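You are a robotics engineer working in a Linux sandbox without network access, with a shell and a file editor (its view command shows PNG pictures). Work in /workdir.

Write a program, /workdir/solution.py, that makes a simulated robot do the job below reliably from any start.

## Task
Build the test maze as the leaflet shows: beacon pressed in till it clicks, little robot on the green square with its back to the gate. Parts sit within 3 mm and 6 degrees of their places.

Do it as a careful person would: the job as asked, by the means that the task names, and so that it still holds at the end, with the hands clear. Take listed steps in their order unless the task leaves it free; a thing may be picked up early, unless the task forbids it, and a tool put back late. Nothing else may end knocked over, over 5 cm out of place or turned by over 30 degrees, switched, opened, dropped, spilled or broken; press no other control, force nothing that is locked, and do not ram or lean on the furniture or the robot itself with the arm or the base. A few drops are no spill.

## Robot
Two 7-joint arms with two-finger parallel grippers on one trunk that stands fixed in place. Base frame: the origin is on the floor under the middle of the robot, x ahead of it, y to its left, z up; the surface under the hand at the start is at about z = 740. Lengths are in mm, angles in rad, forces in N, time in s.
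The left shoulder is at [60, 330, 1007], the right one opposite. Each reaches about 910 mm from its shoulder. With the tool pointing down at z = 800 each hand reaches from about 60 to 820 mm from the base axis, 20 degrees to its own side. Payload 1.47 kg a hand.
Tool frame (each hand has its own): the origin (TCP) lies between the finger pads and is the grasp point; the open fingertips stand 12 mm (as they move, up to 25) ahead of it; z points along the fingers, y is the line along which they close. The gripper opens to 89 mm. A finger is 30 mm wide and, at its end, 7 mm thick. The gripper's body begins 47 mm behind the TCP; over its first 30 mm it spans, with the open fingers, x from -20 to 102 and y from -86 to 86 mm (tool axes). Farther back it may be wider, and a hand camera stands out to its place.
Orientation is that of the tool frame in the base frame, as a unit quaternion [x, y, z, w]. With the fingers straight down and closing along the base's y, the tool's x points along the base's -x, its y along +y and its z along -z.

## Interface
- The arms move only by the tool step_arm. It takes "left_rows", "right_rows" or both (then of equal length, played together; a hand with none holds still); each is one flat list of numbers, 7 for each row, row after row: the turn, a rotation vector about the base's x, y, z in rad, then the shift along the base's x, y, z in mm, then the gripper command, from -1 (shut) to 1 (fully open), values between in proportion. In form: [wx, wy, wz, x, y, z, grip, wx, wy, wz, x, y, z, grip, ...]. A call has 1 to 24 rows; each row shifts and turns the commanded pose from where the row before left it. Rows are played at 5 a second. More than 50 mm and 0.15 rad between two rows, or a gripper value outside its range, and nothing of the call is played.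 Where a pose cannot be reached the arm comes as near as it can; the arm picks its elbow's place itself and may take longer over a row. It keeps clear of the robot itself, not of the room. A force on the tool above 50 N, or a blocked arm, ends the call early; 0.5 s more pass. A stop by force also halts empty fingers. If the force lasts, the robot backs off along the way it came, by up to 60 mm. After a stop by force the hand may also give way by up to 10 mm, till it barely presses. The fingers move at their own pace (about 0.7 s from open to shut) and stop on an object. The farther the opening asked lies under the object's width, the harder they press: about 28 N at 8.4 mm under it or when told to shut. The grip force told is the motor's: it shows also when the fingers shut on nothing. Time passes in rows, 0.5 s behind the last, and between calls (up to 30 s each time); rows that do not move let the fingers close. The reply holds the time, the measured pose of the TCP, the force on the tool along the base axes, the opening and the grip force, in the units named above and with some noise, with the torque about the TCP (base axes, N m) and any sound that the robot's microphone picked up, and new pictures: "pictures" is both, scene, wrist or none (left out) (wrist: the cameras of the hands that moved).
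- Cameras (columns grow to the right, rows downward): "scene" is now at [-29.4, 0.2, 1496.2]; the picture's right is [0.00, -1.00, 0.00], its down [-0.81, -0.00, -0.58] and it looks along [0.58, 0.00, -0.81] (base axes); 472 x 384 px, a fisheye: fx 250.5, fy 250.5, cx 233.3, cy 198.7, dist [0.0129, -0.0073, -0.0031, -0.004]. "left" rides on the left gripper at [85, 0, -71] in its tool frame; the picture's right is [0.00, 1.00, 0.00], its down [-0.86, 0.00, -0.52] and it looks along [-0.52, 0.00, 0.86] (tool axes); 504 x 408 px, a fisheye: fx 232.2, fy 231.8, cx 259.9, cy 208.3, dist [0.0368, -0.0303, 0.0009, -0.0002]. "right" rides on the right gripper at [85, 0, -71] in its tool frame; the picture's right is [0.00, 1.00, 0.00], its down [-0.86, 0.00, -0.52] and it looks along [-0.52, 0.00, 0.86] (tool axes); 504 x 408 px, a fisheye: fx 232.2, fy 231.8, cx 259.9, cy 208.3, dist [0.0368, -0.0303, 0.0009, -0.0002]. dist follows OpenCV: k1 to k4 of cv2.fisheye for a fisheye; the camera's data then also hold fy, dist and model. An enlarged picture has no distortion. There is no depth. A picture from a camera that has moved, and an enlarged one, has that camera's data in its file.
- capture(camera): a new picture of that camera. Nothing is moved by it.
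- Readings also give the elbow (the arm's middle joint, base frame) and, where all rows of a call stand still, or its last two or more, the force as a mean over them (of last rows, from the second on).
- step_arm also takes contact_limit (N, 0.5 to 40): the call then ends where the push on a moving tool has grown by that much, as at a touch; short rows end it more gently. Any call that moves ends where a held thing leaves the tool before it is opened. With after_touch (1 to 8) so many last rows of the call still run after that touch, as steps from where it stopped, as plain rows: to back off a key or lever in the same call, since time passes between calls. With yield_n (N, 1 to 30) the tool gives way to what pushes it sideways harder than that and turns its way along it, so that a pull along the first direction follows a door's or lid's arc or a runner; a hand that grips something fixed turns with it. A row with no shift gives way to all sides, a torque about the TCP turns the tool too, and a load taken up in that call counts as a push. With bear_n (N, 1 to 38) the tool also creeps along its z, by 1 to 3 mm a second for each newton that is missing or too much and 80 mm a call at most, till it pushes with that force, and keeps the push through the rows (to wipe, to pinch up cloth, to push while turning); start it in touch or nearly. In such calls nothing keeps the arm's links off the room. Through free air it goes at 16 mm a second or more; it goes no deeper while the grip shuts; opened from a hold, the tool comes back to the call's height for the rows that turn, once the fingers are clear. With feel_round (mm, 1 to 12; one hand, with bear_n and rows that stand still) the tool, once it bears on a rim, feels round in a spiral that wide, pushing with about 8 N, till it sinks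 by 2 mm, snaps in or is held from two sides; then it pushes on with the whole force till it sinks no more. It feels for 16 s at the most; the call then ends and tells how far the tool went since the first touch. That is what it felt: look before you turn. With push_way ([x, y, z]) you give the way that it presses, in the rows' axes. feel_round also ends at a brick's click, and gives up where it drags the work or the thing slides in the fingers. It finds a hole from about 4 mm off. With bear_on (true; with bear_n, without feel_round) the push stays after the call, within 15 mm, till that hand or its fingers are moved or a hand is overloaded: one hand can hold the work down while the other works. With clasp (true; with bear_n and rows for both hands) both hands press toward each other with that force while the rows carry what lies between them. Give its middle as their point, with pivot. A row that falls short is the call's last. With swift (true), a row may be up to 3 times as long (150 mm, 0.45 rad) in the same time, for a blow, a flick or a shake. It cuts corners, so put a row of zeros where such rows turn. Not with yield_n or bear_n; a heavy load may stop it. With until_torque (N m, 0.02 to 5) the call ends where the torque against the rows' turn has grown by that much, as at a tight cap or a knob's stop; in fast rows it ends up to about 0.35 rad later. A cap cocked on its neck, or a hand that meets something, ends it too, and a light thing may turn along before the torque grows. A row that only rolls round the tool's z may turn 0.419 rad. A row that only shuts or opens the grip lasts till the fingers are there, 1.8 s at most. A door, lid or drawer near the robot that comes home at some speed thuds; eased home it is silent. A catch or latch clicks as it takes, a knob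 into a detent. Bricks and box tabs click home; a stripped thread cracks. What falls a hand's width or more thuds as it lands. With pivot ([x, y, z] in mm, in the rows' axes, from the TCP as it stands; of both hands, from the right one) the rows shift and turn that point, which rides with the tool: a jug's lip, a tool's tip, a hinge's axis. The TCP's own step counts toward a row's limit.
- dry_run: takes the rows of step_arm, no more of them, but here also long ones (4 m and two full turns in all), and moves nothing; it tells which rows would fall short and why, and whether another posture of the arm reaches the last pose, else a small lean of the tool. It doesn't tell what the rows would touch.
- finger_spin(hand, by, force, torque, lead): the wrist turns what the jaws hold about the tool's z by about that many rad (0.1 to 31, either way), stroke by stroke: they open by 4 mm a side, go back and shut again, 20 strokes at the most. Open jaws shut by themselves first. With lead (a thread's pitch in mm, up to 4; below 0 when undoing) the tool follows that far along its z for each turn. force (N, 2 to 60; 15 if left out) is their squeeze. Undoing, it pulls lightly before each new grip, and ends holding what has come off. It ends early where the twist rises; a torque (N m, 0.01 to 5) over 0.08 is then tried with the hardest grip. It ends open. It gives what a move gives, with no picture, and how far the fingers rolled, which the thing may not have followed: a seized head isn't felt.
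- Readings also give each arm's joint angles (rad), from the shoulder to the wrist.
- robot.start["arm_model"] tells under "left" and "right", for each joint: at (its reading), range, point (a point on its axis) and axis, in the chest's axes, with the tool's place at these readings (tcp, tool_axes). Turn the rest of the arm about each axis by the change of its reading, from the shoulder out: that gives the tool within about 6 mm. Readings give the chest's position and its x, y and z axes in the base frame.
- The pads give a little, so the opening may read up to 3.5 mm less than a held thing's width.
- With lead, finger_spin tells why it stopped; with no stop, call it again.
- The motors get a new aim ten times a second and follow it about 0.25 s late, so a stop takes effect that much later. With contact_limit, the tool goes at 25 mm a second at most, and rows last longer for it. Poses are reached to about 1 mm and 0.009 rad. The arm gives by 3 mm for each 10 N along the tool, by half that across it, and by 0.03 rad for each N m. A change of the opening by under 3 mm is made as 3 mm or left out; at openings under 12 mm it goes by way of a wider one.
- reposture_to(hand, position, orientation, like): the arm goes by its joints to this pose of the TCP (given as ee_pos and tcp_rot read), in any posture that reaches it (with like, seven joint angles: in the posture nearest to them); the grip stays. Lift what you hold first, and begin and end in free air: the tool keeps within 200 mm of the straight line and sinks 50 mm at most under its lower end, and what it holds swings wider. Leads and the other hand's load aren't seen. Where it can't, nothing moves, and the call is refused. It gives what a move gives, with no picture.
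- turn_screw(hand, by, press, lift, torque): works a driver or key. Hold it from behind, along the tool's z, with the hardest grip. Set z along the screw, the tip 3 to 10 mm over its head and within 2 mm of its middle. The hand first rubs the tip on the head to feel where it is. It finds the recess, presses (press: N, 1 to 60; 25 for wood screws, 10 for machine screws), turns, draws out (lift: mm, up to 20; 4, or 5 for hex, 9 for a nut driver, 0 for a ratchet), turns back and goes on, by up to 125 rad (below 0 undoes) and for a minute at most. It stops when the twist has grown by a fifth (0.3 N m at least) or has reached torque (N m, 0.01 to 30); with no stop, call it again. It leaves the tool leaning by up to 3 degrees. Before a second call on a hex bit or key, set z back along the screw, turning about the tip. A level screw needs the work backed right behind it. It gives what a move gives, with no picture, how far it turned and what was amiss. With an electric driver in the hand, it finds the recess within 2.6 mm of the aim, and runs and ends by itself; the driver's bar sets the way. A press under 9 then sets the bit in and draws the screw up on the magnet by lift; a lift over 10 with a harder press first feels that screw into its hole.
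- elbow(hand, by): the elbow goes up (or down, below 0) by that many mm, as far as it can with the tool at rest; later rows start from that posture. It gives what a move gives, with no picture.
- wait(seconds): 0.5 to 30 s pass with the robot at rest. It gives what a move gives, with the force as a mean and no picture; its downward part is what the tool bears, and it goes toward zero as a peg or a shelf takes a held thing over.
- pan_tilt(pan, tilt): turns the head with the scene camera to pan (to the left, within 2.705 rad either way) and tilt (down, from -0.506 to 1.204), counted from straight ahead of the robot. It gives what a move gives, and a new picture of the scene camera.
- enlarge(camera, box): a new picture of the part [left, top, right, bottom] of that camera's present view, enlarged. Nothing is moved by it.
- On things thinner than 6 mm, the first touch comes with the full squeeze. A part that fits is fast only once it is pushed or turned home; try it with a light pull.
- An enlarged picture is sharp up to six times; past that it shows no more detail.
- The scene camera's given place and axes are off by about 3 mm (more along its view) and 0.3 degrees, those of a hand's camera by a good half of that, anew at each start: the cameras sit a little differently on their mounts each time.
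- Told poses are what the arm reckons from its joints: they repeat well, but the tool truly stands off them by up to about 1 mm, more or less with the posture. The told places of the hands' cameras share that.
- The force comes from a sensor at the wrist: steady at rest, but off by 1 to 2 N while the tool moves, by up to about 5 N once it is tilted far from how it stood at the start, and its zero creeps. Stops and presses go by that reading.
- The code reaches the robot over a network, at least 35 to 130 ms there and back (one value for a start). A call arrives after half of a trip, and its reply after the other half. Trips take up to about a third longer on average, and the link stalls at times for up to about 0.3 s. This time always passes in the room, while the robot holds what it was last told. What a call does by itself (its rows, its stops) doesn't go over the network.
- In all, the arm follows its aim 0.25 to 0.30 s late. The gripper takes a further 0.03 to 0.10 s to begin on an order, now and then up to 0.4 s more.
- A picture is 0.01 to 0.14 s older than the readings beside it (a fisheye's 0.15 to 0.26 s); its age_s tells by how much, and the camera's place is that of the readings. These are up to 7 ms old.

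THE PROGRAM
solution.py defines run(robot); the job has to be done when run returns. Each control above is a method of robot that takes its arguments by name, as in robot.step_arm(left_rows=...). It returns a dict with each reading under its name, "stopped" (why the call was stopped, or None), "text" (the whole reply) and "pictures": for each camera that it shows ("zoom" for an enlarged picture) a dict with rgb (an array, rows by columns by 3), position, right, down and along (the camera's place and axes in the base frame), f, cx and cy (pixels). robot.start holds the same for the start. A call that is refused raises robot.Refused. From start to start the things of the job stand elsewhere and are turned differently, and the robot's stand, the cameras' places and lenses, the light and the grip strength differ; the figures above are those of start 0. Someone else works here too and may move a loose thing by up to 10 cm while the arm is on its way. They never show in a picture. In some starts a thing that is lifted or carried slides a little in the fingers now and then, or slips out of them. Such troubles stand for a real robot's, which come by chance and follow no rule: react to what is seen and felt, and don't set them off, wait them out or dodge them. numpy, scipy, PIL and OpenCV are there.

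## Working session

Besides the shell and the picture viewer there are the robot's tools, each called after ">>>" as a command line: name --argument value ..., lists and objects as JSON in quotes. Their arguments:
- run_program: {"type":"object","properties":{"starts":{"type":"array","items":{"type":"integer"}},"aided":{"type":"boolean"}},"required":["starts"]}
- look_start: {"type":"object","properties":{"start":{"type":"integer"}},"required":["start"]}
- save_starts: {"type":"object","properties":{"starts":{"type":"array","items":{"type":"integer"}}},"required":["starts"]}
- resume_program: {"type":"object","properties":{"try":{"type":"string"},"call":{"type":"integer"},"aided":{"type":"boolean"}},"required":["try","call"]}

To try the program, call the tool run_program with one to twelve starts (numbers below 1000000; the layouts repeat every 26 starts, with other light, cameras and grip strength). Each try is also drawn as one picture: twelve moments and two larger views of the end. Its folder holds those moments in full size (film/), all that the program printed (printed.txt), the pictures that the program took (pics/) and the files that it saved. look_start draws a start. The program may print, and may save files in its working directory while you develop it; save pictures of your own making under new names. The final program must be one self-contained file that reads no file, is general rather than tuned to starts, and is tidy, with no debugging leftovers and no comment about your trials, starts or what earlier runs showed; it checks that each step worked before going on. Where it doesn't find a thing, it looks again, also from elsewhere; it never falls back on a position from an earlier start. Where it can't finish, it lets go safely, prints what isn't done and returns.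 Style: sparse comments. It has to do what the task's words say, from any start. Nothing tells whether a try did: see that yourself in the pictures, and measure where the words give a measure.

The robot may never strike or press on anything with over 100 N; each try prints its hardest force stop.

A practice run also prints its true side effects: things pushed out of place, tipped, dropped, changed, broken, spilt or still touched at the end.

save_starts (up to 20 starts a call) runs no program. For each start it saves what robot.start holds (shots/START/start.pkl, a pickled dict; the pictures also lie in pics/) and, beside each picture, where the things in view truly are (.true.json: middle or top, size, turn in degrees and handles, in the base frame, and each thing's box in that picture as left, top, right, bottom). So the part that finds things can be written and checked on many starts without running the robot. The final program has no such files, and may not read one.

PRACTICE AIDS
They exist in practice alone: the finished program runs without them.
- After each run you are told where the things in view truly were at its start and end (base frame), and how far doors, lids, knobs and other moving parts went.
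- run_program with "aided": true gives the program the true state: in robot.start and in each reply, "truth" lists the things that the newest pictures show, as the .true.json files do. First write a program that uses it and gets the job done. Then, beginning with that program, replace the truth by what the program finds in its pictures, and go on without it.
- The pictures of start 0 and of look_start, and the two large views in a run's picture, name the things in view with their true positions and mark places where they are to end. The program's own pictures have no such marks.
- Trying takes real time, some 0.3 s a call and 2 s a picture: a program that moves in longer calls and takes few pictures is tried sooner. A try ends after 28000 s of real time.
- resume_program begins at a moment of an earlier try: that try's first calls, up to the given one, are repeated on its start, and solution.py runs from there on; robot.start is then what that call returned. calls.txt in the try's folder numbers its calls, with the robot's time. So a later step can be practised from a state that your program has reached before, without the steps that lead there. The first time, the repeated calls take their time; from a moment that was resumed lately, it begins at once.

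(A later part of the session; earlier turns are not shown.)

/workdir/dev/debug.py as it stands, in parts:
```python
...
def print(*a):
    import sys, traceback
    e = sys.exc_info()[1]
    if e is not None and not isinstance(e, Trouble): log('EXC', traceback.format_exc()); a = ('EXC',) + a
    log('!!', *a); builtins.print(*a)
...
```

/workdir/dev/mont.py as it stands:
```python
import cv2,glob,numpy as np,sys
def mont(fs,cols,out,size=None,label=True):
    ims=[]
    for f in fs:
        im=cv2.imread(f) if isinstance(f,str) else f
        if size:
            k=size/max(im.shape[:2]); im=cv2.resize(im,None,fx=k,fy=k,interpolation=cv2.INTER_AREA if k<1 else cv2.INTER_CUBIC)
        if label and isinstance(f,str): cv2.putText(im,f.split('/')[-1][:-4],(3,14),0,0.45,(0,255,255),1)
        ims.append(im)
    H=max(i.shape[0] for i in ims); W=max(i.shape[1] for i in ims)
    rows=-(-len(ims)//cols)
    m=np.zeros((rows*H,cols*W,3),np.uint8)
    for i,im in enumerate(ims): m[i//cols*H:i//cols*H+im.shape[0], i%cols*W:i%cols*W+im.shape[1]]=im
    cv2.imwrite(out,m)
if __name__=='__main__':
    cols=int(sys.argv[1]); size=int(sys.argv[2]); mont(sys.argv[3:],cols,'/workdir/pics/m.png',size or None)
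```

>>> run_program --starts '[84,88,89,78,80,81,86]' --aided true

```text
start 84: the program ran to its end; ended at 835 s after 539 calls; force stops 0; side effects: none; picture: runs/026_start84/film.png
truly, at the start (base frame, mm): maze post middle [477.0, 379.0, 763.0], turned -88.0 degrees; maze post middle [561.0, 311.0, 748.0], turned -16.0 degrees; maze post middle [729.0, 344.0, 763.0], turned -134.0 degrees; maze post middle [569.0, 530.0, 763.0], turned 99.0 degrees; maze post middle [717.0, 298.0, 763.0], turned 80.0 degrees; maze post middle [527.0, 502.0, 763.0], turned 78.0 degrees; maze wall middle [537.0, -134.0, 758.0], turned 1.0 degrees; maze wall middle [724.0, -320.0, 758.0], turned -17.0 degrees; maze wall middle [611.0, -316.0, 758.0], turned -32.0 degrees; maze wall middle [358.0, 29.0, 758.0], turned -20.0 degrees; maze wall middle [853.0, -232.0, 758.0], turned 85.0 degrees; maze wall middle [797.0, -265.0, 758.0], turned -114.0 degrees; green gate middle [416.0, -160.0, 758.0], turned 0.0 degrees; little robot middle [700.0, 568.0, 766.0], turned -45.0 degrees; beacon middle [397.0, 303.0, 752.0], turned -28.0 degrees; post holder middle [600.0, 400.0, 748.0], turned -90.0 degrees
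truly, at the end (base frame, mm): maze post middle [574.0, 100.0, 768.0], turned -88.0 degrees; maze post middle [574.0, 16.0, 768.0], turned 179.0 degrees; maze post middle [658.0, 100.0, 768.0], turned -90.0 degrees; maze post middle [574.0, 184.0, 768.0], turned 90.0 degrees; maze post middle [658.0, 16.0, 768.0], turned 180.0 degrees; maze post middle [658.0, 184.0, 768.0], turned 90.0 degrees; maze wall middle [533.0, 184.0, 773.0], turned 0.0 degrees; maze wall middle [658.0, -26.0, 773.0], turned 90.0 degrees; maze wall middle [574.0, 58.0, 773.0], turned 91.0 degrees; maze wall middle [658.0, 226.0, 773.0], turned 89.0 degrees; maze wall middle [617.0, 101.0, 773.0], turned 0.0 degrees; maze wall middle [658.0, 142.0, 773.0], turned -90.0 degrees; green gate middle [490.0, 226.0, 773.0], turned -90.0 degrees; little robot middle [535.0, 225.0, 781.0], turned -90.0 degrees; beacon middle [700.0, 226.0, 781.0], turned 89.0 degrees
real 778 cpu 78 calls 540 clock 834

start 88: the program ran to its end; ended at 829 s after 501 calls; force stops 0; side effects: none; picture: runs/026_start88/film.png
truly, at the start (base frame, mm): maze post middle [602.0, 392.0, 763.0], turned 58.0 degrees; maze post middle [532.0, 430.0, 763.0], turned -30.0 degrees; maze post middle [736.0, 245.0, 763.0], turned 23.0 degrees; maze post middle [463.0, 442.0, 763.0], turned 0.0 degrees; maze post middle [419.0, 102.0, 763.0], turned 51.0 degrees; maze post middle [623.0, 206.0, 766.0], turned 52.0 degrees; maze wall middle [543.0, -217.0, 758.0], turned 17.0 degrees; maze wall middle [394.0, -329.0, 758.0], turned 91.0 degrees; maze wall middle [717.0, -210.0, 758.0], turned 6.0 degrees; maze wall middle [394.0, -180.0, 758.0], turned 140.0 degrees; maze wall middle [753.0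, -335.0, 766.0], turned -176.0 degrees; maze wall middle [713.0, -408.0, 758.0], turned -163.0 degrees; green gate middle [400.0, -80.0, 758.0], turned -91.0 degrees; little robot middle [654.0, 491.0, 766.0], turned -14.0 degrees; beacon middle [780.0, 160.0, 752.0], turned -94.0 degrees; post holder middle [600.0, 300.0, 748.0], turned -90.0 degrees
truly, at the end (base frame, mm): maze post middle [574.0, 0.0, 768.0], turned 90.0 degrees; maze post middle [658.0, 84.0, 768.0], turned 0.0 degrees; maze post middle [658.0, 0.0, 768.0], turned 0.0 degrees; maze post middle [574.0, 84.0, 768.0], turned 0.0 degrees; maze post middle [658.0, -84.0, 768.0], turned 0.0 degrees; maze post middle [574.0, -84.0, 768.0], turned 90.0 degrees; maze wall middle [659.0, 42.0, 773.0], turned 90.0 degrees; maze wall middle [617.0, 0.0, 773.0], turned 179.0 degrees; maze wall middle [532.0, 84.0, 773.0], turned 0.0 degrees; maze wall middle [659.0, 126.0, 773.0], turned -90.0 degrees; maze wall middle [575.0, -42.0, 773.0], turned -90.0 degrees; maze wall middle [659.0, -126.0, 773.0], turned -90.0 degrees; green gate middle [490.0, 126.0, 773.0], turned -90.0 degrees; little robot middle [535.0, 125.0, 781.0], turned -89.0 degrees; beacon middle [700.0, 126.0, 781.0], turned -142.0 degrees
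real 719 cpu 71 calls 502 clock 829

start 89: the program ran to its end; ended at 929 s after 560 calls; force stops 0; side effects: none; picture: runs/026_start89/film.png
truly, at the start (base frame, mm): maze post middle [569.0, 329.0, 763.0], turned 27.0 degrees; maze post middle [802.0, 150.0, 763.0], turned -149.0 degrees; maze post middle [462.0, 189.0, 763.0], turned 153.0 degrees; maze post middle [443.0, 81.0, 763.0], turned 128.0 degrees; maze post middle [795.0, 196.0, 763.0], turned 173.0 degrees; maze post middle [759.0, 115.0, 763.0], turned 65.0 degrees; maze wall middle [589.0, -325.0, 758.0], turned -23.0 degrees; maze wall middle [691.0, -315.0, 758.0], turned -139.0 degrees; maze wall middle [374.0, -202.0, 758.0], turned -99.0 degrees; maze wall middle [411.0, -451.0, 758.0], turned 6.0 degrees; maze wall middle [642.0, -531.0, 758.0], turned 120.0 degrees; maze wall middle [876.0, -440.0, 758.0], turned -118.0 degrees; green gate middle [506.0, -320.0, 745.0], turned 32.0 degrees; little robot middle [375.0, -21.0, 766.0], turned 71.0 degrees; beacon middle [439.0, 233.0, 752.0], turned -171.0 degrees; post holder middle [600.0, 200.0, 748.0], turned -90.0 degrees
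truly, at the end (base frame, mm): maze post middle [574.0, -16.0, 768.0], turned 0.0 degrees; maze post middle [658.0, -100.0, 768.0], turned -90.0 degrees; maze post middle [574.0, -100.0, 768.0], turned 90.0 degrees; maze post middle [658.0, -184.0, 768.0], turned 1.0 degrees; maze post middle [658.0, -16.0, 768.0], turned -180.0 degrees; maze post middle [574.0, -184.0, 768.0], turned -1.0 degrees; maze wall middle [659.0, -58.0, 773.0], turned 90.0 degrees; maze wall middle [532.0, -16.0, 773.0], turned 180.0 degrees; maze wall middle [658.0, 26.0, 773.0], turned -90.0 degrees; maze wall middle [574.0, -142.0, 773.0], turned 91.0 degrees; maze wall middle [659.0, -226.0, 773.0], turned -90.0 degrees; maze wall middle [617.0, -100.0, 773.0], turned 0.0 degrees; green gate middle [490.0, 26.0, 773.0], turned -90.0 degrees; little robot middle [533.0, 27.0, 781.0], turned -90.0 degrees; beacon middle [700.0, 26.0, 781.0], turned -179.0 degrees
real 817 cpu 87 calls 561 clock 929

start 78: the program ran to its end; ended at 29 s after 66 calls; force stops 0; side effects: none; picture: runs/026_start78/film.png
truly, at the start (base frame, mm): maze post middle [413.0, 236.0, 763.0], turned 91.0 degrees; maze post middle [562.0, 420.0, 763.0], turned -31.0 degrees; maze post middle [638.0, 397.0, 763.0], turned -11.0 degrees; maze post middle [707.0, 224.0, 763.0], turned 160.0 degrees; maze post middle [746.0, 238.0, 763.0], turned -23.0 degrees; maze post middle [439.0, 303.0, 763.0], turned 137.0 degrees; maze wall middle [389.0, -220.0, 758.0], turned 60.0 degrees; maze wall middle [698.0, -238.0, 763.0], turned -59.0 degrees; maze wall middle [874.0, -180.0, 758.0], turned 118.0 degrees; maze wall middle [480.0, -211.0, 758.0], turned 35.0 degrees; maze wall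 middle [376.0, -325.0, 758.0], turned 87.0 degrees; maze wall middle [786.0, -277.0, 758.0], turned -78.0 degrees; green gate middle [464.0, -304.0, 758.0], turned -93.0 degrees; little robot middle [530.0, 497.0, 766.0], turned 47.0 degrees; beacon middle [435.0, 416.0, 752.0], turned -176.0 degrees; wall holder middle [615.0, -300.0, 747.0], turned -90.0 degrees
truly, at the end (base frame, mm): maze post middle [413.0, 236.0, 763.0], turned 91.0 degrees; maze post middle [562.0, 420.0, 763.0], turned -31.0 degrees; maze post middle [638.0, 397.0, 763.0], turned -11.0 degrees; maze post middle [707.0, 224.0, 763.0], turned 160.0 degrees; maze post middle [746.0, 238.0, 763.0], turned -23.0 degrees; maze post middle [439.0, 303.0, 763.0], turned 137.0 degrees; maze wall middle [389.0, -220.0, 758.0], turned 60.0 degrees; maze wall middle [698.0, -238.0, 763.0], turned -59.0 degrees; maze wall middle [874.0, -180.0, 758.0], turned 118.0 degrees; maze wall middle [480.0, -211.0, 758.0], turned 35.0 degrees; maze wall middle [376.0, -325.0, 758.0], turned 87.0 degrees; maze wall middle [786.0, -277.0, 758.0], turned -78.0 degrees; green gate middle [464.0, -304.0, 758.0], turned -93.0 degrees; little robot middle [530.0, 497.0, 766.0], turned 47.0 degrees; beacon middle [435.0, 416.0, 752.0], turned -176.0 degrees
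The board is not to be seen.
The board is not to be seen.
The board is not to be seen.
The board is not to be seen.
The board is not to be seen.
The board is not to be seen.
Nothing is built.
real 49 cpu 7 calls 67 clock 28

start 80: the program ran to its end; ended at 1218 s after 759 calls; force stops 0; side effects: none; picture: runs/026_start80/film.png
truly, at the start (base frame, mm): maze post middle [547.0, 422.0, 763.0], turned 140.0 degrees; maze post middle [655.0, 450.0, 763.0], turned -129.0 degrees; maze post middle [589.0, 395.0, 763.0], turned 64.0 degrees; maze post middle [396.0, 38.0, 763.0], turned -135.0 degrees; maze post middle [608.0, 214.0, 763.0], turned -92.0 degrees; maze post middle [502.0, 425.0, 763.0], turned 134.0 degrees; maze wall middle [439.0, -296.0, 745.0], turned -62.0 degrees; maze wall middle [536.0, -439.0, 758.0], turned -132.0 degrees; maze wall middle [868.0, -225.0, 758.0], turned 136.0 degrees; maze wall middle [368.0, -129.0, 758.0], turned 113.0 degrees; maze wall middle [488.0, -227.0, 758.0], turned 1.0 degrees; maze wall middle [632.0, -384.0, 758.0], turned 170.0 degrees; green gate middle [711.0, -221.0, 758.0], turned -8.0 degrees; little robot middle [338.0, 115.0, 766.0], turned 171.0 degrees; beacon middle [762.0, 351.0, 752.0], turned 24.0 degrees; post holder middle [600.0, 300.0, 748.0], turned -90.0 degrees
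truly, at the end (base frame, mm): maze post middle [574.0, 0.0, 768.0], turned 91.0 degrees; maze post middle [574.0, 84.0, 768.0], turned 180.0 degrees; maze post middle [658.0, 0.0, 768.0], turned -1.0 degrees; maze post middle [658.0, -84.0, 768.0], turned 90.0 degrees; maze post middle [574.0, -84.0, 768.0], turned 0.0 degrees; maze post middle [658.0, 84.0, 768.0], turned 90.0 degrees; maze wall middle [575.0, -43.0, 773.0], turned -90.0 degrees; maze wall middle [658.0, -126.0, 773.0], turned -90.0 degrees; maze wall middle [616.0, 1.0, 773.0], turned 0.0 degrees; maze wall middle [659.0, 125.0, 773.0], turned 90.0 degrees; maze wall middle [659.0, 42.0, 773.0], turned 90.0 degrees; maze wall middle [533.0, 84.0, 773.0], turned -180.0 degrees; green gate middle [371.0, 131.0, 745.0], turned 48.0 degrees; little robot middle [533.0, 125.0, 781.0], turned -90.0 degrees; beacon middle [700.0, 126.0, 781.0], turned 115.0 degrees
The robot slipped out.
No way was found to bring a robot.
A view is out of reach.
No way was found to bring a robot.
real 1086 cpu 142 calls 760 clock 1218

start 81: the program ran to its end; ended at 956 s after 566 calls; force stops 0; side effects: none; picture: runs/026_start81/film.png
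truly, at the start (base frame, mm): maze post middle [585.0, 247.0, 763.0], turned -76.0 degrees; maze post middle [691.0, 444.0, 763.0], turned -9.0 degrees; maze post middle [545.0, 497.0, 763.0], turned 54.0 degrees; maze post middle [623.0, 264.0, 763.0], turned 31.0 degrees; maze post middle [738.0, 437.0, 763.0], turned -45.0 degrees; maze post middle [469.0, 328.0, 763.0], turned 43.0 degrees; maze wall middle [416.0, -232.0, 758.0], turned -91.0 degrees; maze wall middle [519.0, -380.0, 758.0], turned 51.0 degrees; maze wall middle [637.0, -313.0, 763.0], turned -138.0 degrees; maze wall middle [584.0, -154.0, 758.0], turned 4.0 degrees; maze wall middle [893.0, -223.0, 758.0], turned -63.0 degrees; maze wall middle [817.0, -212.0, 764.0], turned 5.0 degrees; green gate middle [413.0, -53.0, 758.0], turned -124.0 degrees; little robot middle [422.0, 149.0, 766.0], turned 167.0 degrees; beacon middle [500.0, 109.0, 752.0], turned 73.0 degrees; post holder middle [650.0, 350.0, 748.0], turned -90.0 degrees
truly, at the end (base frame, mm): maze post middle [708.0, -34.0, 768.0], turned 0.0 degrees; maze post middle [624.0, 134.0, 768.0], turned 0.0 degrees; maze post middle [624.0, -34.0, 768.0], turned 89.0 degrees; maze post middle [624.0, 50.0, 768.0], turned -179.0 degrees; maze post middle [708.0, 50.0, 768.0], turned -90.0 degrees; maze wall middle [709.0, 92.0, 773.0], turned -90.0 degrees; maze wall middle [624.0, 8.0, 773.0], turned 91.0 degrees; maze wall middle [708.0, -76.0, 773.0], turned -90.0 degrees; maze wall middle [709.0, 176.0, 773.0], turned -90.0 degrees; maze wall middle [667.0, 51.0, 773.0], turned 0.0 degrees; maze wall middle [583.0, 134.0, 773.0], turned 0.0 degrees; green gate middle [541.0, 176.0, 773.0], turned -90.0 degrees; little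 robot middle [585.0, 176.0, 781.0], turned -89.0 degrees; beacon middle [750.0, 176.0, 781.0], turned -152.0 degrees
real 892 cpu 96 calls 567 clock 956

start 86: the program ran to its end; ended at 1225 s after 719 calls; force stops 0; side effects: none; picture: runs/026_start86/film.png
truly, at the start (base frame, mm): maze post middle [577.0, 467.0, 763.0], turned 73.0 degrees; maze post middle [622.0, 217.0, 763.0], turned 28.0 degrees; maze post middle [407.0, -20.0, 763.0], turned 45.0 degrees; maze post middle [428.0, 356.0, 763.0], turned -85.0 degrees; maze post middle [427.0, 175.0, 763.0], turned -16.0 degrees; maze post middle [510.0, 513.0, 763.0], turned -2.0 degrees; maze wall middle [351.0, -146.0, 758.0], turned 17.0 degrees; maze wall middle [672.0, -438.0, 758.0], turned 90.0 degrees; maze wall middle [534.0, -370.0, 745.0], turned -170.0 degrees; maze wall middle [780.0, -168.0, 758.0], turned 109.0 degrees; maze wall middle [811.0, -281.0, 758.0], turned -1.0 degrees; maze wall middle [527.0, -403.0, 758.0], turned 4.0 degrees; green gate middle [374.0, -352.0, 758.0], turned 143.0 degrees; little robot middle [354.0, 144.0, 766.0], turned 17.0 degrees; beacon middle [658.0, 0.0, 781.0], turned 60.0 degrees; post holder middle [600.0, 300.0, 748.0], turned -90.0 degrees
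truly, at the end (base frame, mm): maze post middle [658.0, 84.0, 768.0], turned 90.0 degrees; maze post middle [574.0, -84.0, 768.0], turned 90.0 degrees; maze post middle [658.0, 0.0, 768.0], turned 180.0 degrees; maze post middle [574.0, 0.0, 768.0], turned -90.0 degrees; maze post middle [658.0, -84.0, 768.0], turned 0.0 degrees; maze post middle [574.0, 84.0, 768.0], turned -1.0 degrees; maze wall middle [659.0, 126.0, 773.0], turned 90.0 degrees; maze wall middle [532.0, 84.0, 773.0], turned -180.0 degrees; maze wall middle [658.0, -126.0, 773.0], turned -90.0 degrees; maze wall middle [574.0, -42.0, 773.0], turned 90.0 degrees; maze wall middle [659.0, 42.0, 773.0], turned 90.0 degrees; maze wall middle [616.0, 0.0, 773.0], turned 180.0 degrees; green gate middle [490.0, 126.0, 773.0], turned 90.0 degrees; little robot middle [534.0, 127.0, 781.0], turned -90.0 degrees; beacon middle [700.0, 126.0, 781.0], turned 35.0 degrees
No way was found to bring a post.
The wall slipped out.
The wall slipped out.
real 1048 cpu 135 calls 720 clock 1225
```

```bash
cd /workdir && export OMP_NUM_THREADS=1 && grep -v '^   \[k\|  board\|  descend\|  load\|  seen\|  carried\| aim \|  grip\|  release\|  fits\| placed\| dip\| seat\|  bear' runs/026_start80/debug.txt | cut -c1-300 | tail -32; tail -90 runs/026_start80/debug.txt | cut -c1-200; python3 dev/mont.py 3 660 runs/026_start78/pics/00[0-9]*.png
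```

```text
      >> heard: snap
MOVE wall at [369, -130, 757] 0 [('left', 10, 0, 1.8)] 418.6
  by joints
MOVE wall at [488, -228, 757] 0 [('right', 10, 0, 0.5)] 466.1
MOVE wall at [633, -385, 757] 0 [('right', 10, 0, 0.2)] 526.0
MOVE wall at [537, -439, 757] 0 [('right', 10, 0, 0.3)] 576.2
MOVE wall at [868, -226, 757] 0 [('right', 74, 0, 2.4), ('right', 10, 0, 0.6)] 625.2
MOVE wall at [374, 250, 757] 0 [('right', 10, 0, 0.7)] 673.7
MOVE wall at [440, -295, 744] 90 [('right', 74, 0, 7.3), ('left', 10, 0, 0.4)] 726.5
MOVE wall at [350, -200, 758] 0 [('left', 10, 0, 0.5)] 778.1
MOVE robot at [338, 115, 765] 0 [('right', 30, 0, 0.8)] 831.5
      >> heard: thud
      >> stopped in row 8 (right hand): the held thing left the tool; the commanded pose is now the measured one
!! The robot slipped out.
MOVE robot at [296, -63, 765] 90 [('left', 24, 0, 1.6)] 876.9
MOVE robot at [294, -68, 761] 102 [('left', 24, 0, 2.3)] 883.0
MOVE robot at [292, -68, 765] 90 [('left', 24, 0, 1.8)] 890.9
MOVE robot at [291, -74, 758] 115 [('left', 24, 0, 2.8)] 898.7
MOVE robot at [292, -72, 765] 90 [('left', 24, 0, 1.6)] 903.8
MOVE robot at [292, -71, 751] 91 [('left', 24, 0, 2.0)] 913.9
MOVE robot at [292, -67, 770] 21 [('right', 24, 0, 5.9)] 920.7
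!! No way was found to bring a robot.
!! A view is out of reach.
!! No way was found to bring a robot.
survey [616.38  -0.9  753.7 ] ['board', 'leaflet', 'wall holder', 'post holder'] [('robot at [298, -75, 761]', 90, 0.33), ('gate at [712, -222, 757]', 0, 0.82)]
MOVE robot at [290, -67, 764] 90 [('left', 24, 0, 2.0)] 1003.7
MOVE robot at [290, -72, 760] 101 [('left', 24, 0, 1.8)] 1016.1
MOVE robot at [291, -72, 764] 90 [('left', 24, 0, 1.6)] 1025.5
  by joints
MOVE gate at [712, -222, 757] 0 [('right', 10, 0, 4.8)] 1069.7
MOVE robot at [515, 127, 780] 0 [('left', 24, 0, 4.6)] 1148.9
!! real 1086 cpu 142 calls 760 clock 1218
  fits [(0.1, 0.84), (0.2, 0.76), (0.3, 0.76), (9.7, 0.63), (12.3, 0.6), (12.2, 0.59)]
  load [ 0.01 -0.05 -0.02] [-0.05  0.01  0.1 ] 0.84
   [k215 load c683]
  board [-0.27  0.08 -0.16] [0.01 0.03 0.03] 0.80 0.81
   [k216 aim c683]
 aim [-0.22 -0.01 -0.05] [-0.    0.08  0.14]
  fits [(0.1, 0.69), (18.7, 0.32), (23.1, 0.39), (0.5, 0.6), (0.3, 0.61), (1.1, 0.59)]
  load [0.05 0.05 0.01] [-0.05  0.04 -0.  ] 0.69
   [k217 load c686]
 dip 0 -1 [-0.12  0.03 -5.16] 0.09238709335498074 [0.1 0.6 0.9]
 seat 8 [ 0.43  0.26 27.04] [ 0.2 -0.2  1.6] True
 seat 13 [ 0.53  0.46 27.04] [ 0.3 -0.5  1.6] True
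  release 1.3 12.8
  board [ 0.38 -0.03 -0.09] [ 0.06 -0.02  0.09] 0.80 0.80
   [k218 placed c693]
 placed gate [-0.4   0.25  0.67] 0.9 0.7 0.50 0.40
  board [-0.27 -0.13  0.43] [-0.19  0.05  0.18] 0.82 0.81
 placed post [ 0.31 -0.03  0.32] 0.4 0.3 0.81 0.82
 placed post [ 0.12 -0.14  0.2 ] 0.3 0.4 0.83 0.82
 placed post [0.14 0.07 0.1 ] 0.2 0.6 0.82 0.77
 placed post [ 0.01 -0.06  0.37] 0.4 0.6 0.73 0.71
 placed post [ 0.19 -0.43  0.16] 0.5 0.3 0.69 0.70
 placed post [-0.11  0.27  0.31] 0.4 0.1 0.83 0.83
 placed beacon [-0.26 -0.29  0.15] 0.4 0.1 0.84 0.83
 placed wall [0.76 0.61 0.52] 0.7 2.1 0.66 0.66
 placed wall [-0.56 -0.43  1.76] 1.9 0.3 0.70 0.70
 placed wall [ 0.64  0.68 -0.15] 0.9 0.5 0.89 0.96
 placed wall [ 0.03 -0.41  0.44] 0.5 0.4 0.61 0.58
 placed wall [0.17 0.63 0.45] 0.8 0.9 0.83 0.88
 placed wall [ 0.66 -0.39 -0.56] 1.0 0.3 0.70 0.68
 placed robot [-0.99  0.59  0.42] 0.9 1.1 0.19 0.21
 placed gate [-0.94 -0.56  0.75] 2.1 3.2 0.17 0.62
   [k219 review c701]
  board [ 0.57  0.91 -0.25] [ 0.31 -0.03 -0.19] 0.77 0.78
 placed robot [-1.27  1.19 -0.05] 2.3 2.0 0.17 0.30
   [k220 review c708]
  board [0.4  0.13 0.11] [-0.07 -0.08  0.24] 0.78 0.78
   [k221 placed c713]
 placed robot [-1.19  0.22  1.45] 1.9 0.4 0.14 0.20
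MOVE robot at [515, 127, 780] 0 [('left', 24, 0, 4.6)] 1148.9
   [k223 inspect c716]
  seen [0.33 0.27 0.19] [ 0.   -0.01  0.19] 0.50
  descend False [-0.33  0.02  0.04]
   [k225 inspect c719]
  seen [ 0.18 -0.03  0.5 ] [-0.03 -0.01  0.27] 0.49
  descend False [ 0.22 -0.14 -0.37]
  grip 24.0 [ 0.8 -0.8 -0.3]
  carried None 0.5349502301814406 [-0.12  0.    0.12  0.   -0.02  0.    0.01]
  fits [(0.3, 0.51), (1.1, 0.5), (1.6, 0.5), (1.2, 0.51), (1.6, 0.49), (11.3, 0.31)]
  load [ 0.08 -0.08  0.15] [0.07 0.07 0.11] 0.51
   [k226 load c729]
  board [-1.51 -0.31 -0.54] [-0.04  0.28 -0.07] 0.87 0.87
   [k227 aim c729]
 aim [ -1.44   0.23 -77.2 ] [0.01 0.21 0.07]
  descend False [-0.08 -0.31 -0.39]
  fits [(0.3, 0.67), (26.5, 0.26), (1.2, 0.63), (1.1, 0.62), (1.2, 0.61), (1.0, 0.63)]
  load [ 0.1  -0.03  0.05] [0.02 0.25 0.04] 0.67
   [k228 load c733]
  board [ 0.58 -0.23  0.05] [-0.   -0.01 -0.02] 0.87 0.86
   [k229 aim c733]
 aim [ 0.4  -0.16  0.05] [ 0.01 -0.27  0.02]
 seat 3 [-0.36 -0.24  0.34] [-0.2  0.5 -0.1] True
  release 5.0 34.0
  board [-0.39  0.02  0.11] [-0.01  0.06 -0.01] 0.85 0.85
   [k230 placed c740]
 placed robot [ 0.04 -0.41 -0.26] 0.5 0.4 0.52 0.53
  board [ 0.58 -0.46  0.32] [-0.1  -0.16  0.03] 0.81 0.81
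 placed post [0.43 0.02 0.1 ] 0.4 0.6 0.81 0.80
 placed post [ 0.09 -0.14  0.21] 0.3 0.4 0.83 0.83
 placed post [0.16 0.07 0.3 ] 0.4 0.5 0.79 0.75
 placed post [ 0.13 -0.13  0.13] 0.2 0.7 0.76 0.73
 placed post [ 0.33 -0.38  0.18] 0.5 0.1 0.71 0.71
 placed post [-0.12  0.3   0.42] 0.5 0.1 0.83 0.83
 placed beacon [-0.32 -0.29  0.18] 0.5 0.1 0.83 0.82
 placed wall [0.59 0.5  0.51] 0.6 1.9 0.61 0.58
 placed wall [0.11 0.13 0.72] 0.7 0.4 0.64 0.69
 placed wall [ 0.49  0.84 -0.82] 1.3 0.3 0.92 0.96
 placed wall [-0.17 -0.44  0.62] 0.7 0.5 0.62 0.62
 placed wall [0.31 0.15 0.42] 0.6 1.4 0.85 0.88
 placed wall [ 0.68 -0.55 -0.45] 1.0 0.3 0.66 0.63
 placed gate [-0.33  0.51  0.36] 0.4 1.6 0.11 0.11
 placed robot [ 0.34  0.91 -0.84] 1.0 0.9 0.78 0.78
   [k231 review c746]
  board [-0.08  0.02 -0.6 ] [ 0.02  0.01 -0.08] 0.77 0.77
 placed gate [-0.66 -0.14 -0.07] 0.5 0.7 0.13 0.10
   [k232 review c753]
  board [ 0.68 -0.12  0.56] [ 0.01  0.03 -0.11] 0.77 0.77
   [k233 placed c757]
 placed gate [-0.94  0.04 -0.23] 1.2 0.8 0.48 0.52
!! real 1086 cpu 142 calls 760 clock 1218
```

View /workdir/pics/m.png

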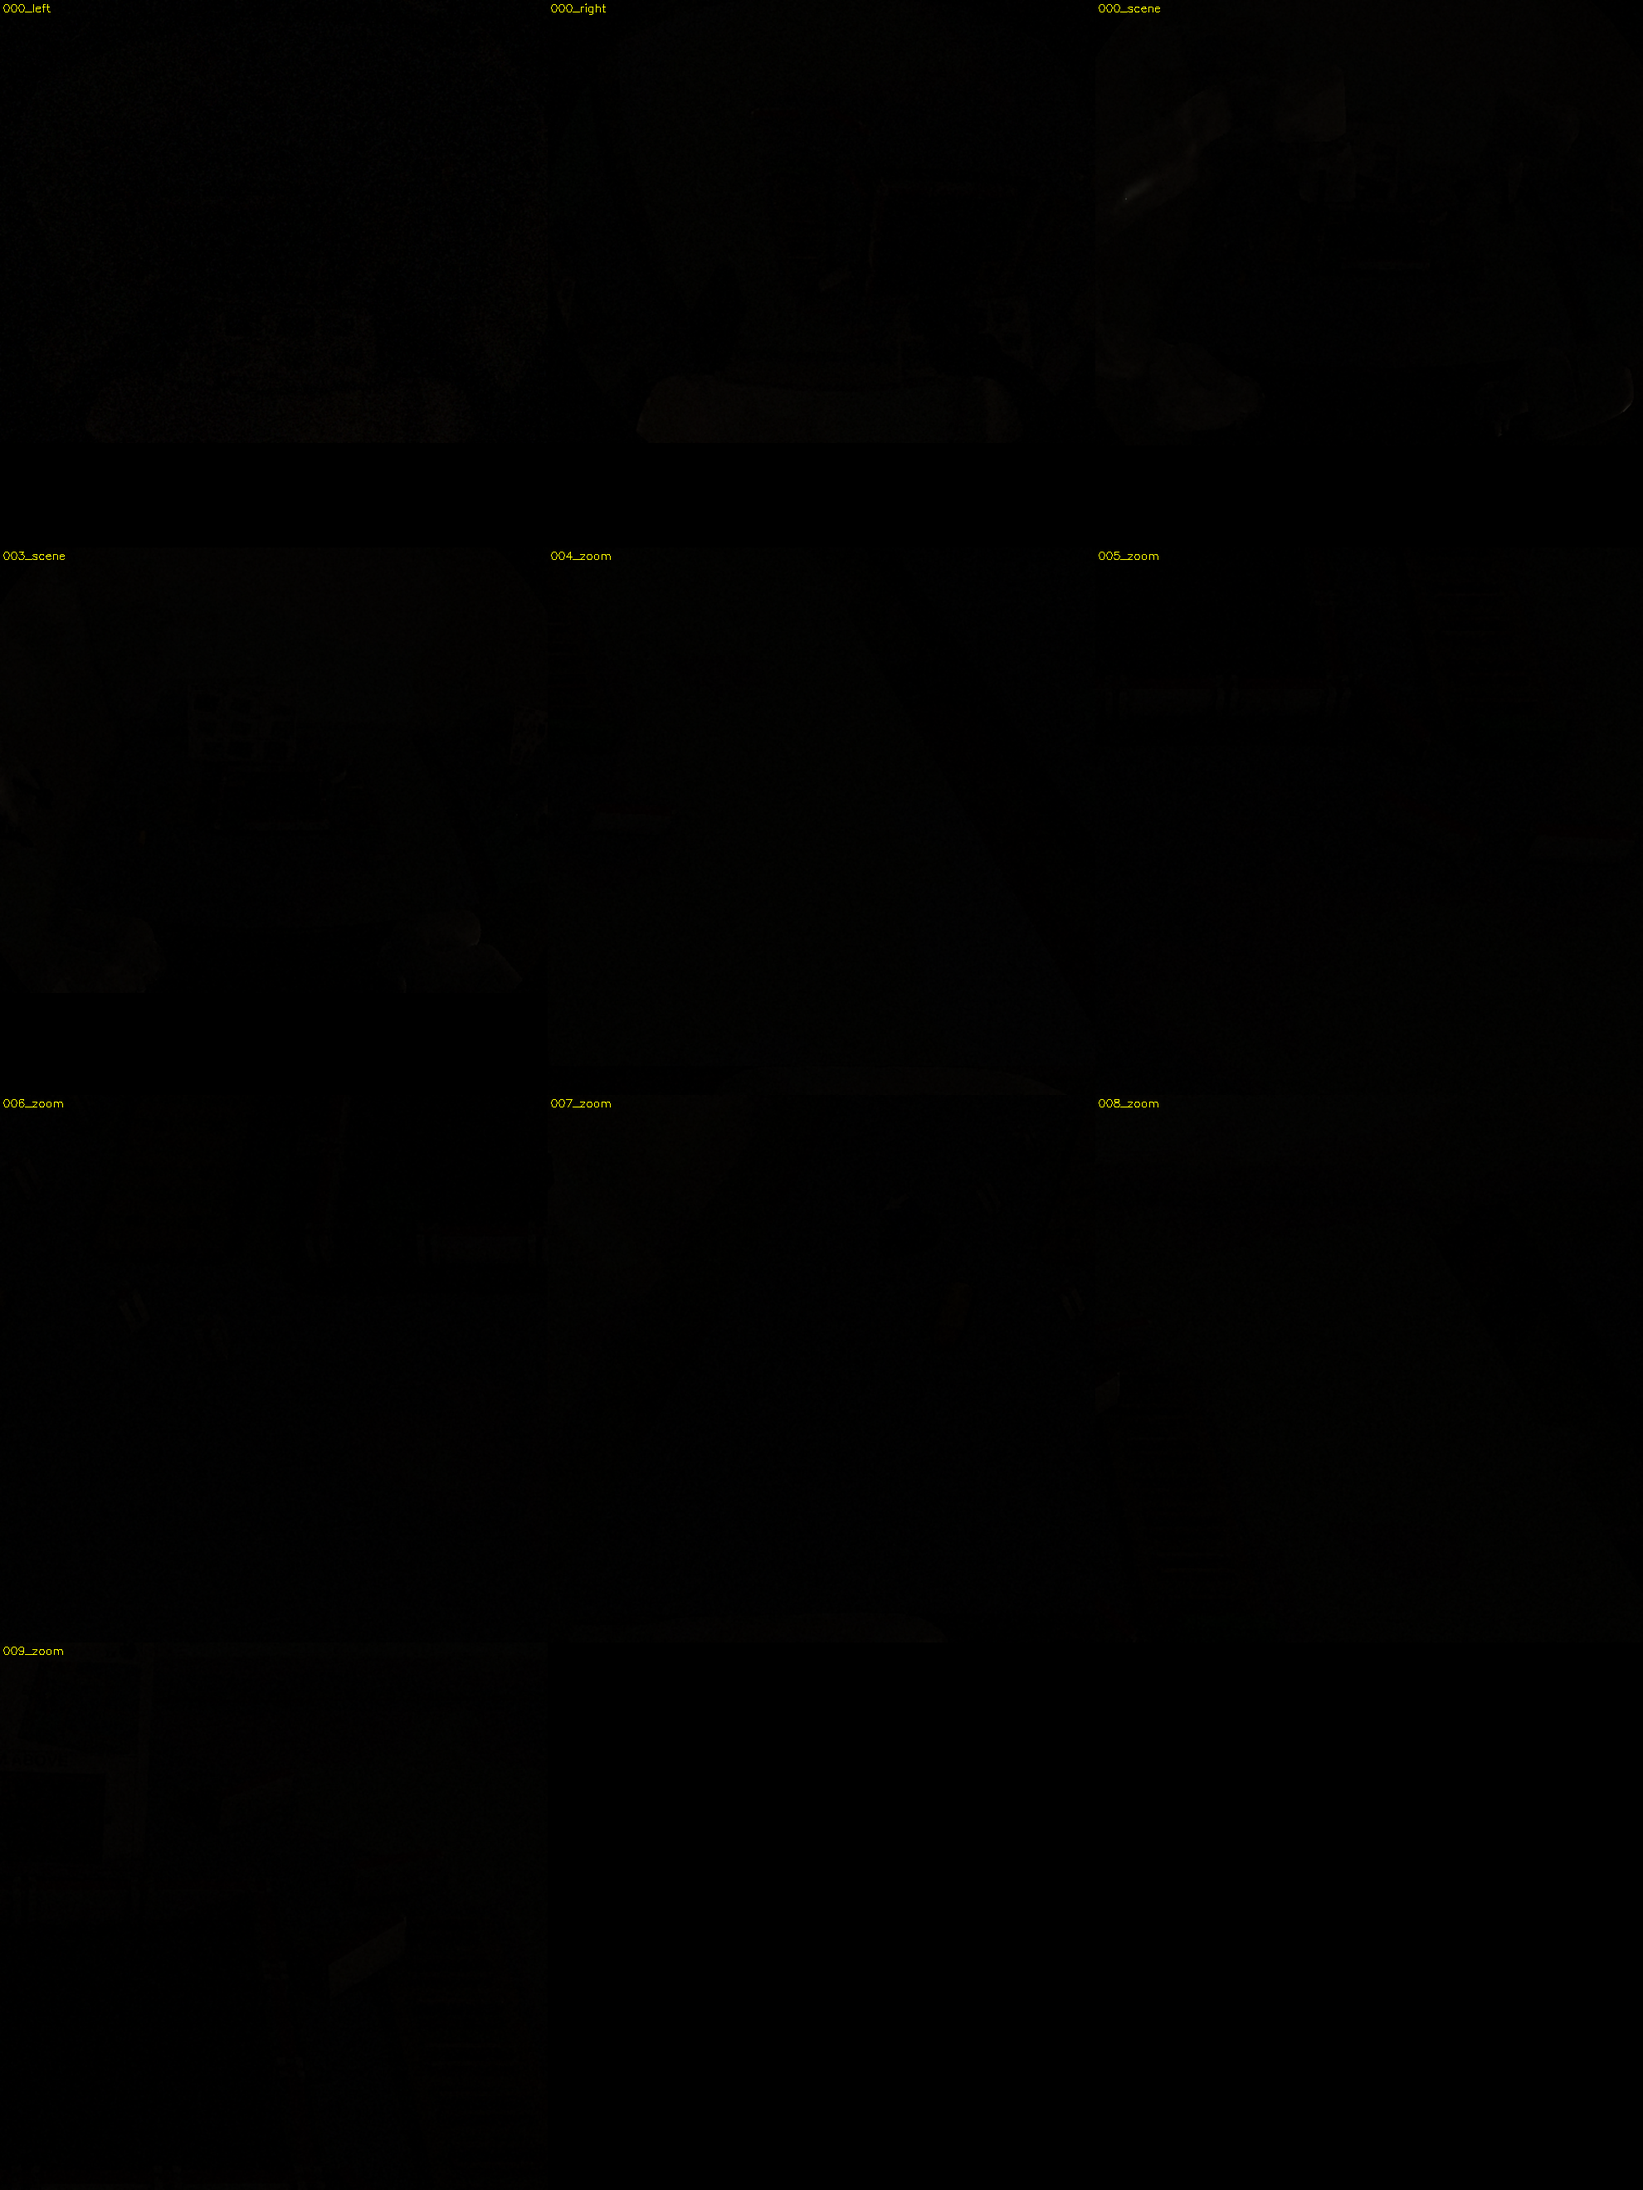

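```bash
cd /workdir && export OMP_NUM_THREADS=1 && python3 - <<'E'
import cv2,glob,numpy as np
for f in sorted(glob.glob('runs/026_start78/pics/*.png'))[:8]+sorted(glob.glob('runs/026_start78/pics/*.png'))[-3:]+sorted(glob.glob('runs/026_start78/film/*'))[:3]:
    im=cv2.imread(f); print(f,im.mean((0,1)).round(1),np.percentile(im,[50,90,99]))
ims=[np.clip(cv2.resize(cv2.imread(f),(504,408)).astype(float)*25,0,255).astype(np.uint8) for f in ['runs/026_start78/pics/000_scene.png','runs/026_start78/pics/003_scene.png','runs/026_start78/pics/005_zoom.png']]
f=cv2.imread('runs/026_start78/film.png'); f=cv2.resize(f,(1512,int(f.shape[0]*1512/f.shape[1])))
cv2.imwrite('pics/m.png',np.vstack([np.hstack(ims),f[:700]]))
E
```

```text
runs/026_start78/pics/000_left.png [1.2 1.5 1.8] [1. 4. 7.]
runs/026_start78/pics/000_right.png [1.  1.5 1.8] [1. 3. 6.]
runs/026_start78/pics/000_scene.png [1.3 1.9 2.3] [2. 4. 7.]
runs/026_start78/pics/003_scene.png [1.2 1.7 2.1] [2. 3. 5.]
runs/026_start78/pics/004_zoom.png [1.  1.5 1.7] [1. 3. 4.]
runs/026_start78/pics/005_zoom.png [0.8 1.2 1.4] [1. 2. 4.]
runs/026_start78/pics/006_zoom.png [0.8 0.9 1. ] [1. 2. 3.]
runs/026_start78/pics/007_zoom.png [0.9 1.1 1.3] [1. 2. 4.]
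runs/026_start78/pics/064_zoom.png [0.7 1.  1.3] [1. 2. 4.]
runs/026_start78/pics/065_zoom.png [0.7 1.1 1.4] [1. 3. 5.]
runs/026_start78/pics/066_zoom.png [0.8 1.1 1.3] [1. 2. 4.]
runs/026_start78/film/00_0s.png [0.9 1.4 1.7] [1. 3. 6.]
runs/026_start78/film/01_5s.png [0.8 1.4 1.6] [1. 3. 4.]
runs/026_start78/film/02_5s.png [0.8 1.4 1.6] [1. 3. 4.]
```

>>> save_starts --starts '[78]'

```text
shots/78: start.pkl, pics/000_scene.true.json, pics/000_right.true.json, pics/000_left.true.json
```

View /workdir/pics/m.png

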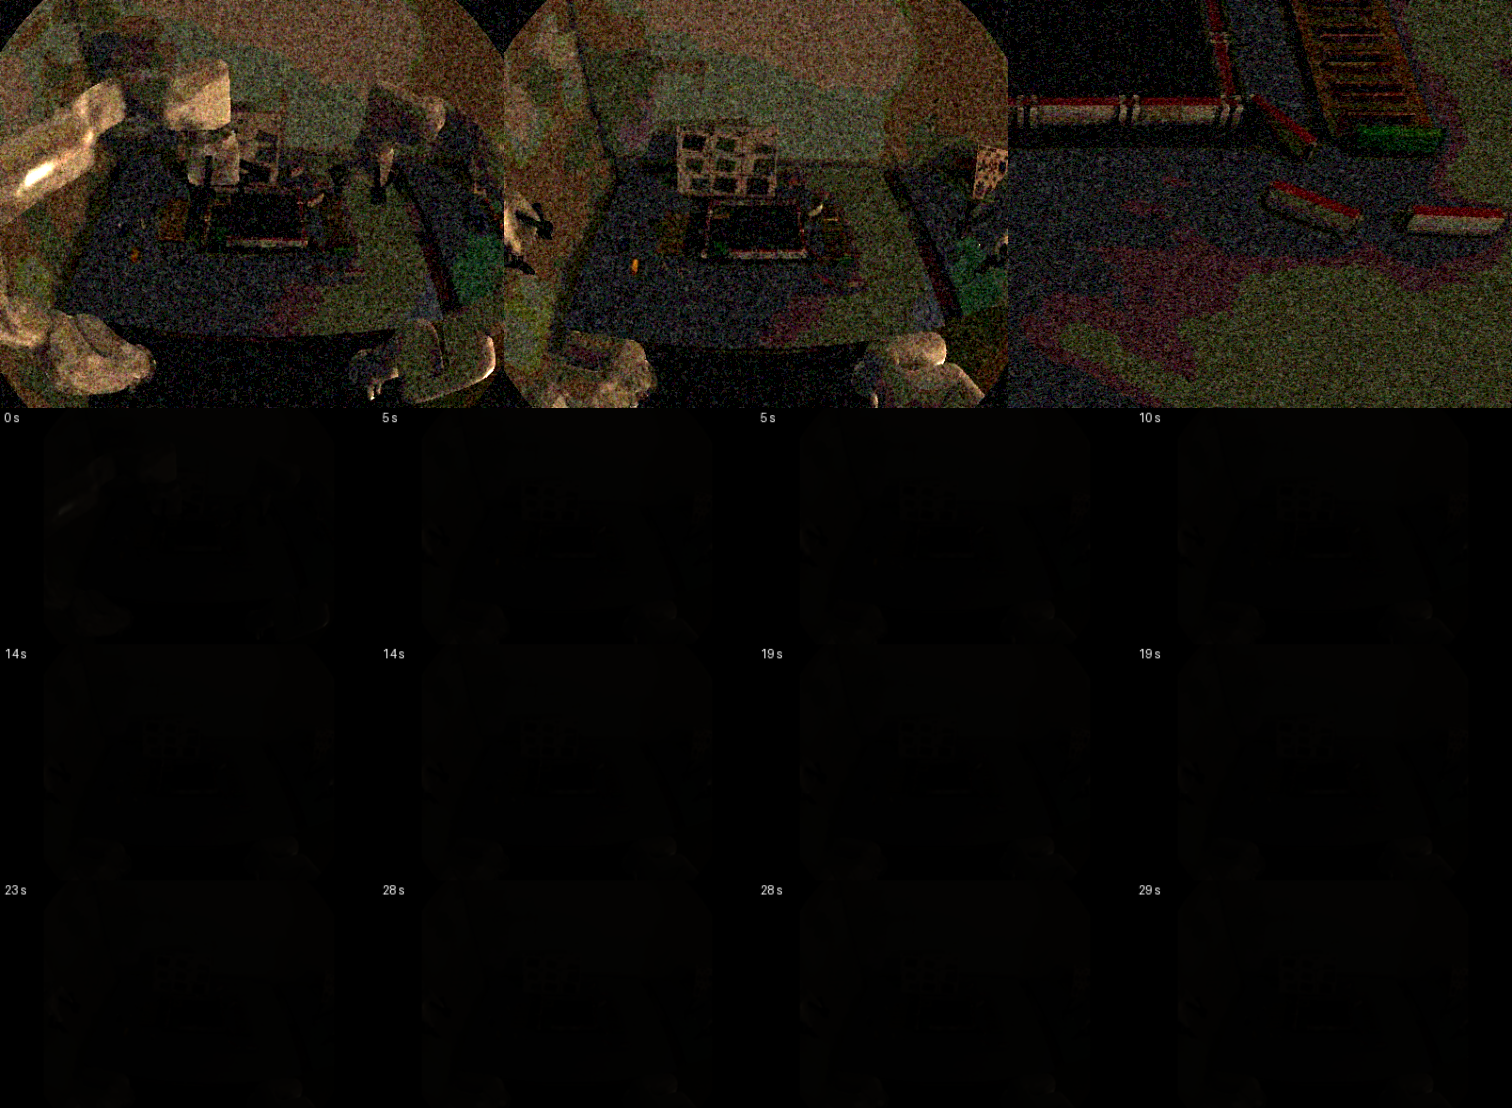

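```bash
cd /workdir && export OMP_NUM_THREADS=1 && python3 - <<'E'
import cv2,glob,numpy as np
for f in sorted(glob.glob('shots/78/pics/*.png')):
    im=cv2.imread(f); print(f,im.mean((0,1)).round(1),np.percentile(im,[50,90,99]))
out={}
for f in sorted(glob.glob('runs/*/pics/000_scene.png'))+sorted(glob.glob('shots/*/pics/000_scene.png')):
    s=int(f.split('/')[1].split('start')[-1]); out.setdefault(s,set()).add(int(np.median(cv2.imread(f))))
print(sorted(out.items()))
E
```

```text
shots/78/pics/000_left.png [1.2 1.5 1.8] [1. 4. 7.]
shots/78/pics/000_right.png [1.  1.5 1.8] [1. 3. 6.]
shots/78/pics/000_scene.png [1.3 1.9 2.3] [2. 4. 7.]
[(0, {88}), (1, {91, 94}), (2, {81}), (3, {75}), (4, {75}), (5, {100}), (6, {63}), (7, {101}), (8, {85}), (9, {78}), (10, {77}), (11, {73}), (12, {90}), (27, {83}), (28, {63}), (29, {85}), (30, {80}), (31, {79}), (32, {73}), (33, {71}), (34, {72}), (35, {76}), (36, {84}), (37, {79}), (38, {77}), (52, {94}), (53, {76}), (54, {76}), (55, {76}), (56, {78}), (57, {81}), (58, {85}), (59, {77}), (60, {96}), (61, {84}), (62, {73}), (63, {78}), (64, {73}), (78, {2}), (80, {77}), (81, {88}), (84, {79}), (86, {80}), (88, {95}), (89, {59})]
```

>>> save_starts --starts '[2600,2601,2602,2603,2604,2605,2606,2607,2608,2609,2610,2611,2612,2626,2652,2678,2704,2730,2756,2782]'

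```text
shots/2600: start.pkl, pics/000_scene.true.json, pics/000_right.true.json, pics/000_left.true.json
shots/2601: start.pkl, pics/000_scene.true.json, pics/000_right.true.json, pics/000_left.true.json
shots/2602: start.pkl, pics/000_scene.true.json, pics/000_right.true.json, pics/000_left.true.json
shots/2603: start.pkl, pics/000_scene.true.json, pics/000_right.true.json, pics/000_left.true.json
shots/2604: start.pkl, pics/000_scene.true.json, pics/000_right.true.json, pics/000_left.true.json
shots/2605: start.pkl, pics/000_scene.true.json, pics/000_right.true.json, pics/000_left.true.json
shots/2606: start.pkl, pics/000_scene.true.json, pics/000_right.true.json, pics/000_left.true.json
shots/2607: start.pkl, pics/000_scene.true.json, pics/000_right.true.json, pics/000_left.true.json
shots/2608: start.pkl, pics/000_scene.true.json, pics/000_right.true.json, pics/000_left.true.json
shots/2609: start.pkl, pics/000_scene.true.json, pics/000_right.true.json, pics/000_left.true.json
shots/2610: start.pkl, pics/000_scene.true.json, pics/000_right.true.json, pics/000_left.true.json
shots/2611: start.pkl, pics/000_scene.true.json, pics/000_right.true.json, pics/000_left.true.json
shots/2612: start.pkl, pics/000_scene.true.json, pics/000_right.true.json, pics/000_left.true.json
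shots/2626: start.pkl, pics/000_scene.true.json, pics/000_right.true.json, pics/000_left.true.json
shots/2652: start.pkl, pics/000_scene.true.json, pics/000_right.true.json, pics/000_left.true.json
shots/2678: start.pkl, pics/000_scene.true.json, pics/000_right.true.json, pics/000_left.true.json
shots/2704: start.pkl, pics/000_scene.true.json, pics/000_right.true.json, pics/000_left.true.json
shots/2730: start.pkl, pics/000_scene.true.json, pics/000_right.true.json, pics/000_left.true.json
shots/2756: start.pkl, pics/000_scene.true.json, pics/000_right.true.json, pics/000_left.true.json
shots/2782: start.pkl, pics/000_scene.true.json, pics/000_right.true.json, pics/000_left.true.json
```

>>> save_starts --starts '[5200,5201,5202,5203,5204,5205,5206,5207,5208,5209,5210,5211,5212,5227,5228,5229,5230,5231,5232,5233]'

```text
shots/5200: start.pkl, pics/000_scene.true.json, pics/000_right.true.json, pics/000_left.true.json
shots/5201: start.pkl, pics/000_scene.true.json, pics/000_right.true.json, pics/000_left.true.json
shots/5202: start.pkl, pics/000_scene.true.json, pics/000_right.true.json, pics/000_left.true.json
shots/5203: start.pkl, pics/000_scene.true.json, pics/000_right.true.json, pics/000_left.true.json
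shots/5204: start.pkl, pics/000_scene.true.json, pics/000_right.true.json, pics/000_left.true.json
shots/5205: start.pkl, pics/000_scene.true.json, pics/000_right.true.json, pics/000_left.true.json
shots/5206: start.pkl, pics/000_scene.true.json, pics/000_right.true.json, pics/000_left.true.json
shots/5207: start.pkl, pics/000_scene.true.json, pics/000_right.true.json, pics/000_left.true.json
shots/5208: start.pkl, pics/000_scene.true.json, pics/000_right.true.json, pics/000_left.true.json
shots/5209: start.pkl, pics/000_scene.true.json, pics/000_right.true.json, pics/000_left.true.json
shots/5210: start.pkl, pics/000_scene.true.json, pics/000_right.true.json, pics/000_left.true.json
shots/5211: start.pkl, pics/000_scene.true.json, pics/000_right.true.json, pics/000_left.true.json
shots/5212: start.pkl, pics/000_scene.true.json, pics/000_right.true.json, pics/000_left.true.json
shots/5227: start.pkl, pics/000_scene.true.json, pics/000_right.true.json, pics/000_left.true.json
shots/5228: start.pkl, pics/000_scene.true.json, pics/000_right.true.json, pics/000_left.true.json
shots/5229: start.pkl, pics/000_scene.true.json, pics/000_right.true.json, pics/000_left.true.json
shots/5230: start.pkl, pics/000_scene.true.json, pics/000_right.true.json, pics/000_left.true.json
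shots/5231: start.pkl, pics/000_scene.true.json, pics/000_right.true.json, pics/000_left.true.json
shots/5232: start.pkl, pics/000_scene.true.json, pics/000_right.true.json, pics/000_left.true.json
shots/5233: start.pkl, pics/000_scene.true.json, pics/000_right.true.json, pics/000_left.true.json
```

>>> save_starts --starts '[7800,7801,7802,7803,7804,7805,7806,7807,7808,7809,7810,7811,7812,7833,7834,7835,7836,7837,7838,7826]'

```text
shots/7800: start.pkl, pics/000_scene.true.json, pics/000_right.true.json, pics/000_left.true.json
shots/7801: start.pkl, pics/000_scene.true.json, pics/000_right.true.json, pics/000_left.true.json
shots/7802: start.pkl, pics/000_scene.true.json, pics/000_right.true.json, pics/000_left.true.json
shots/7803: start.pkl, pics/000_scene.true.json, pics/000_right.true.json, pics/000_left.true.json
shots/7804: start.pkl, pics/000_scene.true.json, pics/000_right.true.json, pics/000_left.true.json
shots/7805: start.pkl, pics/000_scene.true.json, pics/000_right.true.json, pics/000_left.true.json
shots/7806: start.pkl, pics/000_scene.true.json, pics/000_right.true.json, pics/000_left.true.json
shots/7807: start.pkl, pics/000_scene.true.json, pics/000_right.true.json, pics/000_left.true.json
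shots/7808: start.pkl, pics/000_scene.true.json, pics/000_right.true.json, pics/000_left.true.json
shots/7809: start.pkl, pics/000_scene.true.json, pics/000_right.true.json, pics/000_left.true.json
shots/7810: start.pkl, pics/000_scene.true.json, pics/000_right.true.json, pics/000_left.true.json
shots/7811: start.pkl, pics/000_scene.true.json, pics/000_right.true.json, pics/000_left.true.json
shots/7812: start.pkl, pics/000_scene.true.json, pics/000_right.true.json, pics/000_left.true.json
shots/7833: start.pkl, pics/000_scene.true.json, pics/000_right.true.json, pics/000_left.true.json
shots/7834: start.pkl, pics/000_scene.true.json, pics/000_right.true.json, pics/000_left.true.json
shots/7835: start.pkl, pics/000_scene.true.json, pics/000_right.true.json, pics/000_left.true.json
shots/7836: start.pkl, pics/000_scene.true.json, pics/000_right.true.json, pics/000_left.true.json
shots/7837: start.pkl, pics/000_scene.true.json, pics/000_right.true.json, pics/000_left.true.json
shots/7838: start.pkl, pics/000_scene.true.json, pics/000_right.true.json, pics/000_left.true.json
shots/7826: start.pkl, pics/000_scene.true.json, pics/000_right.true.json, pics/000_left.true.json
```

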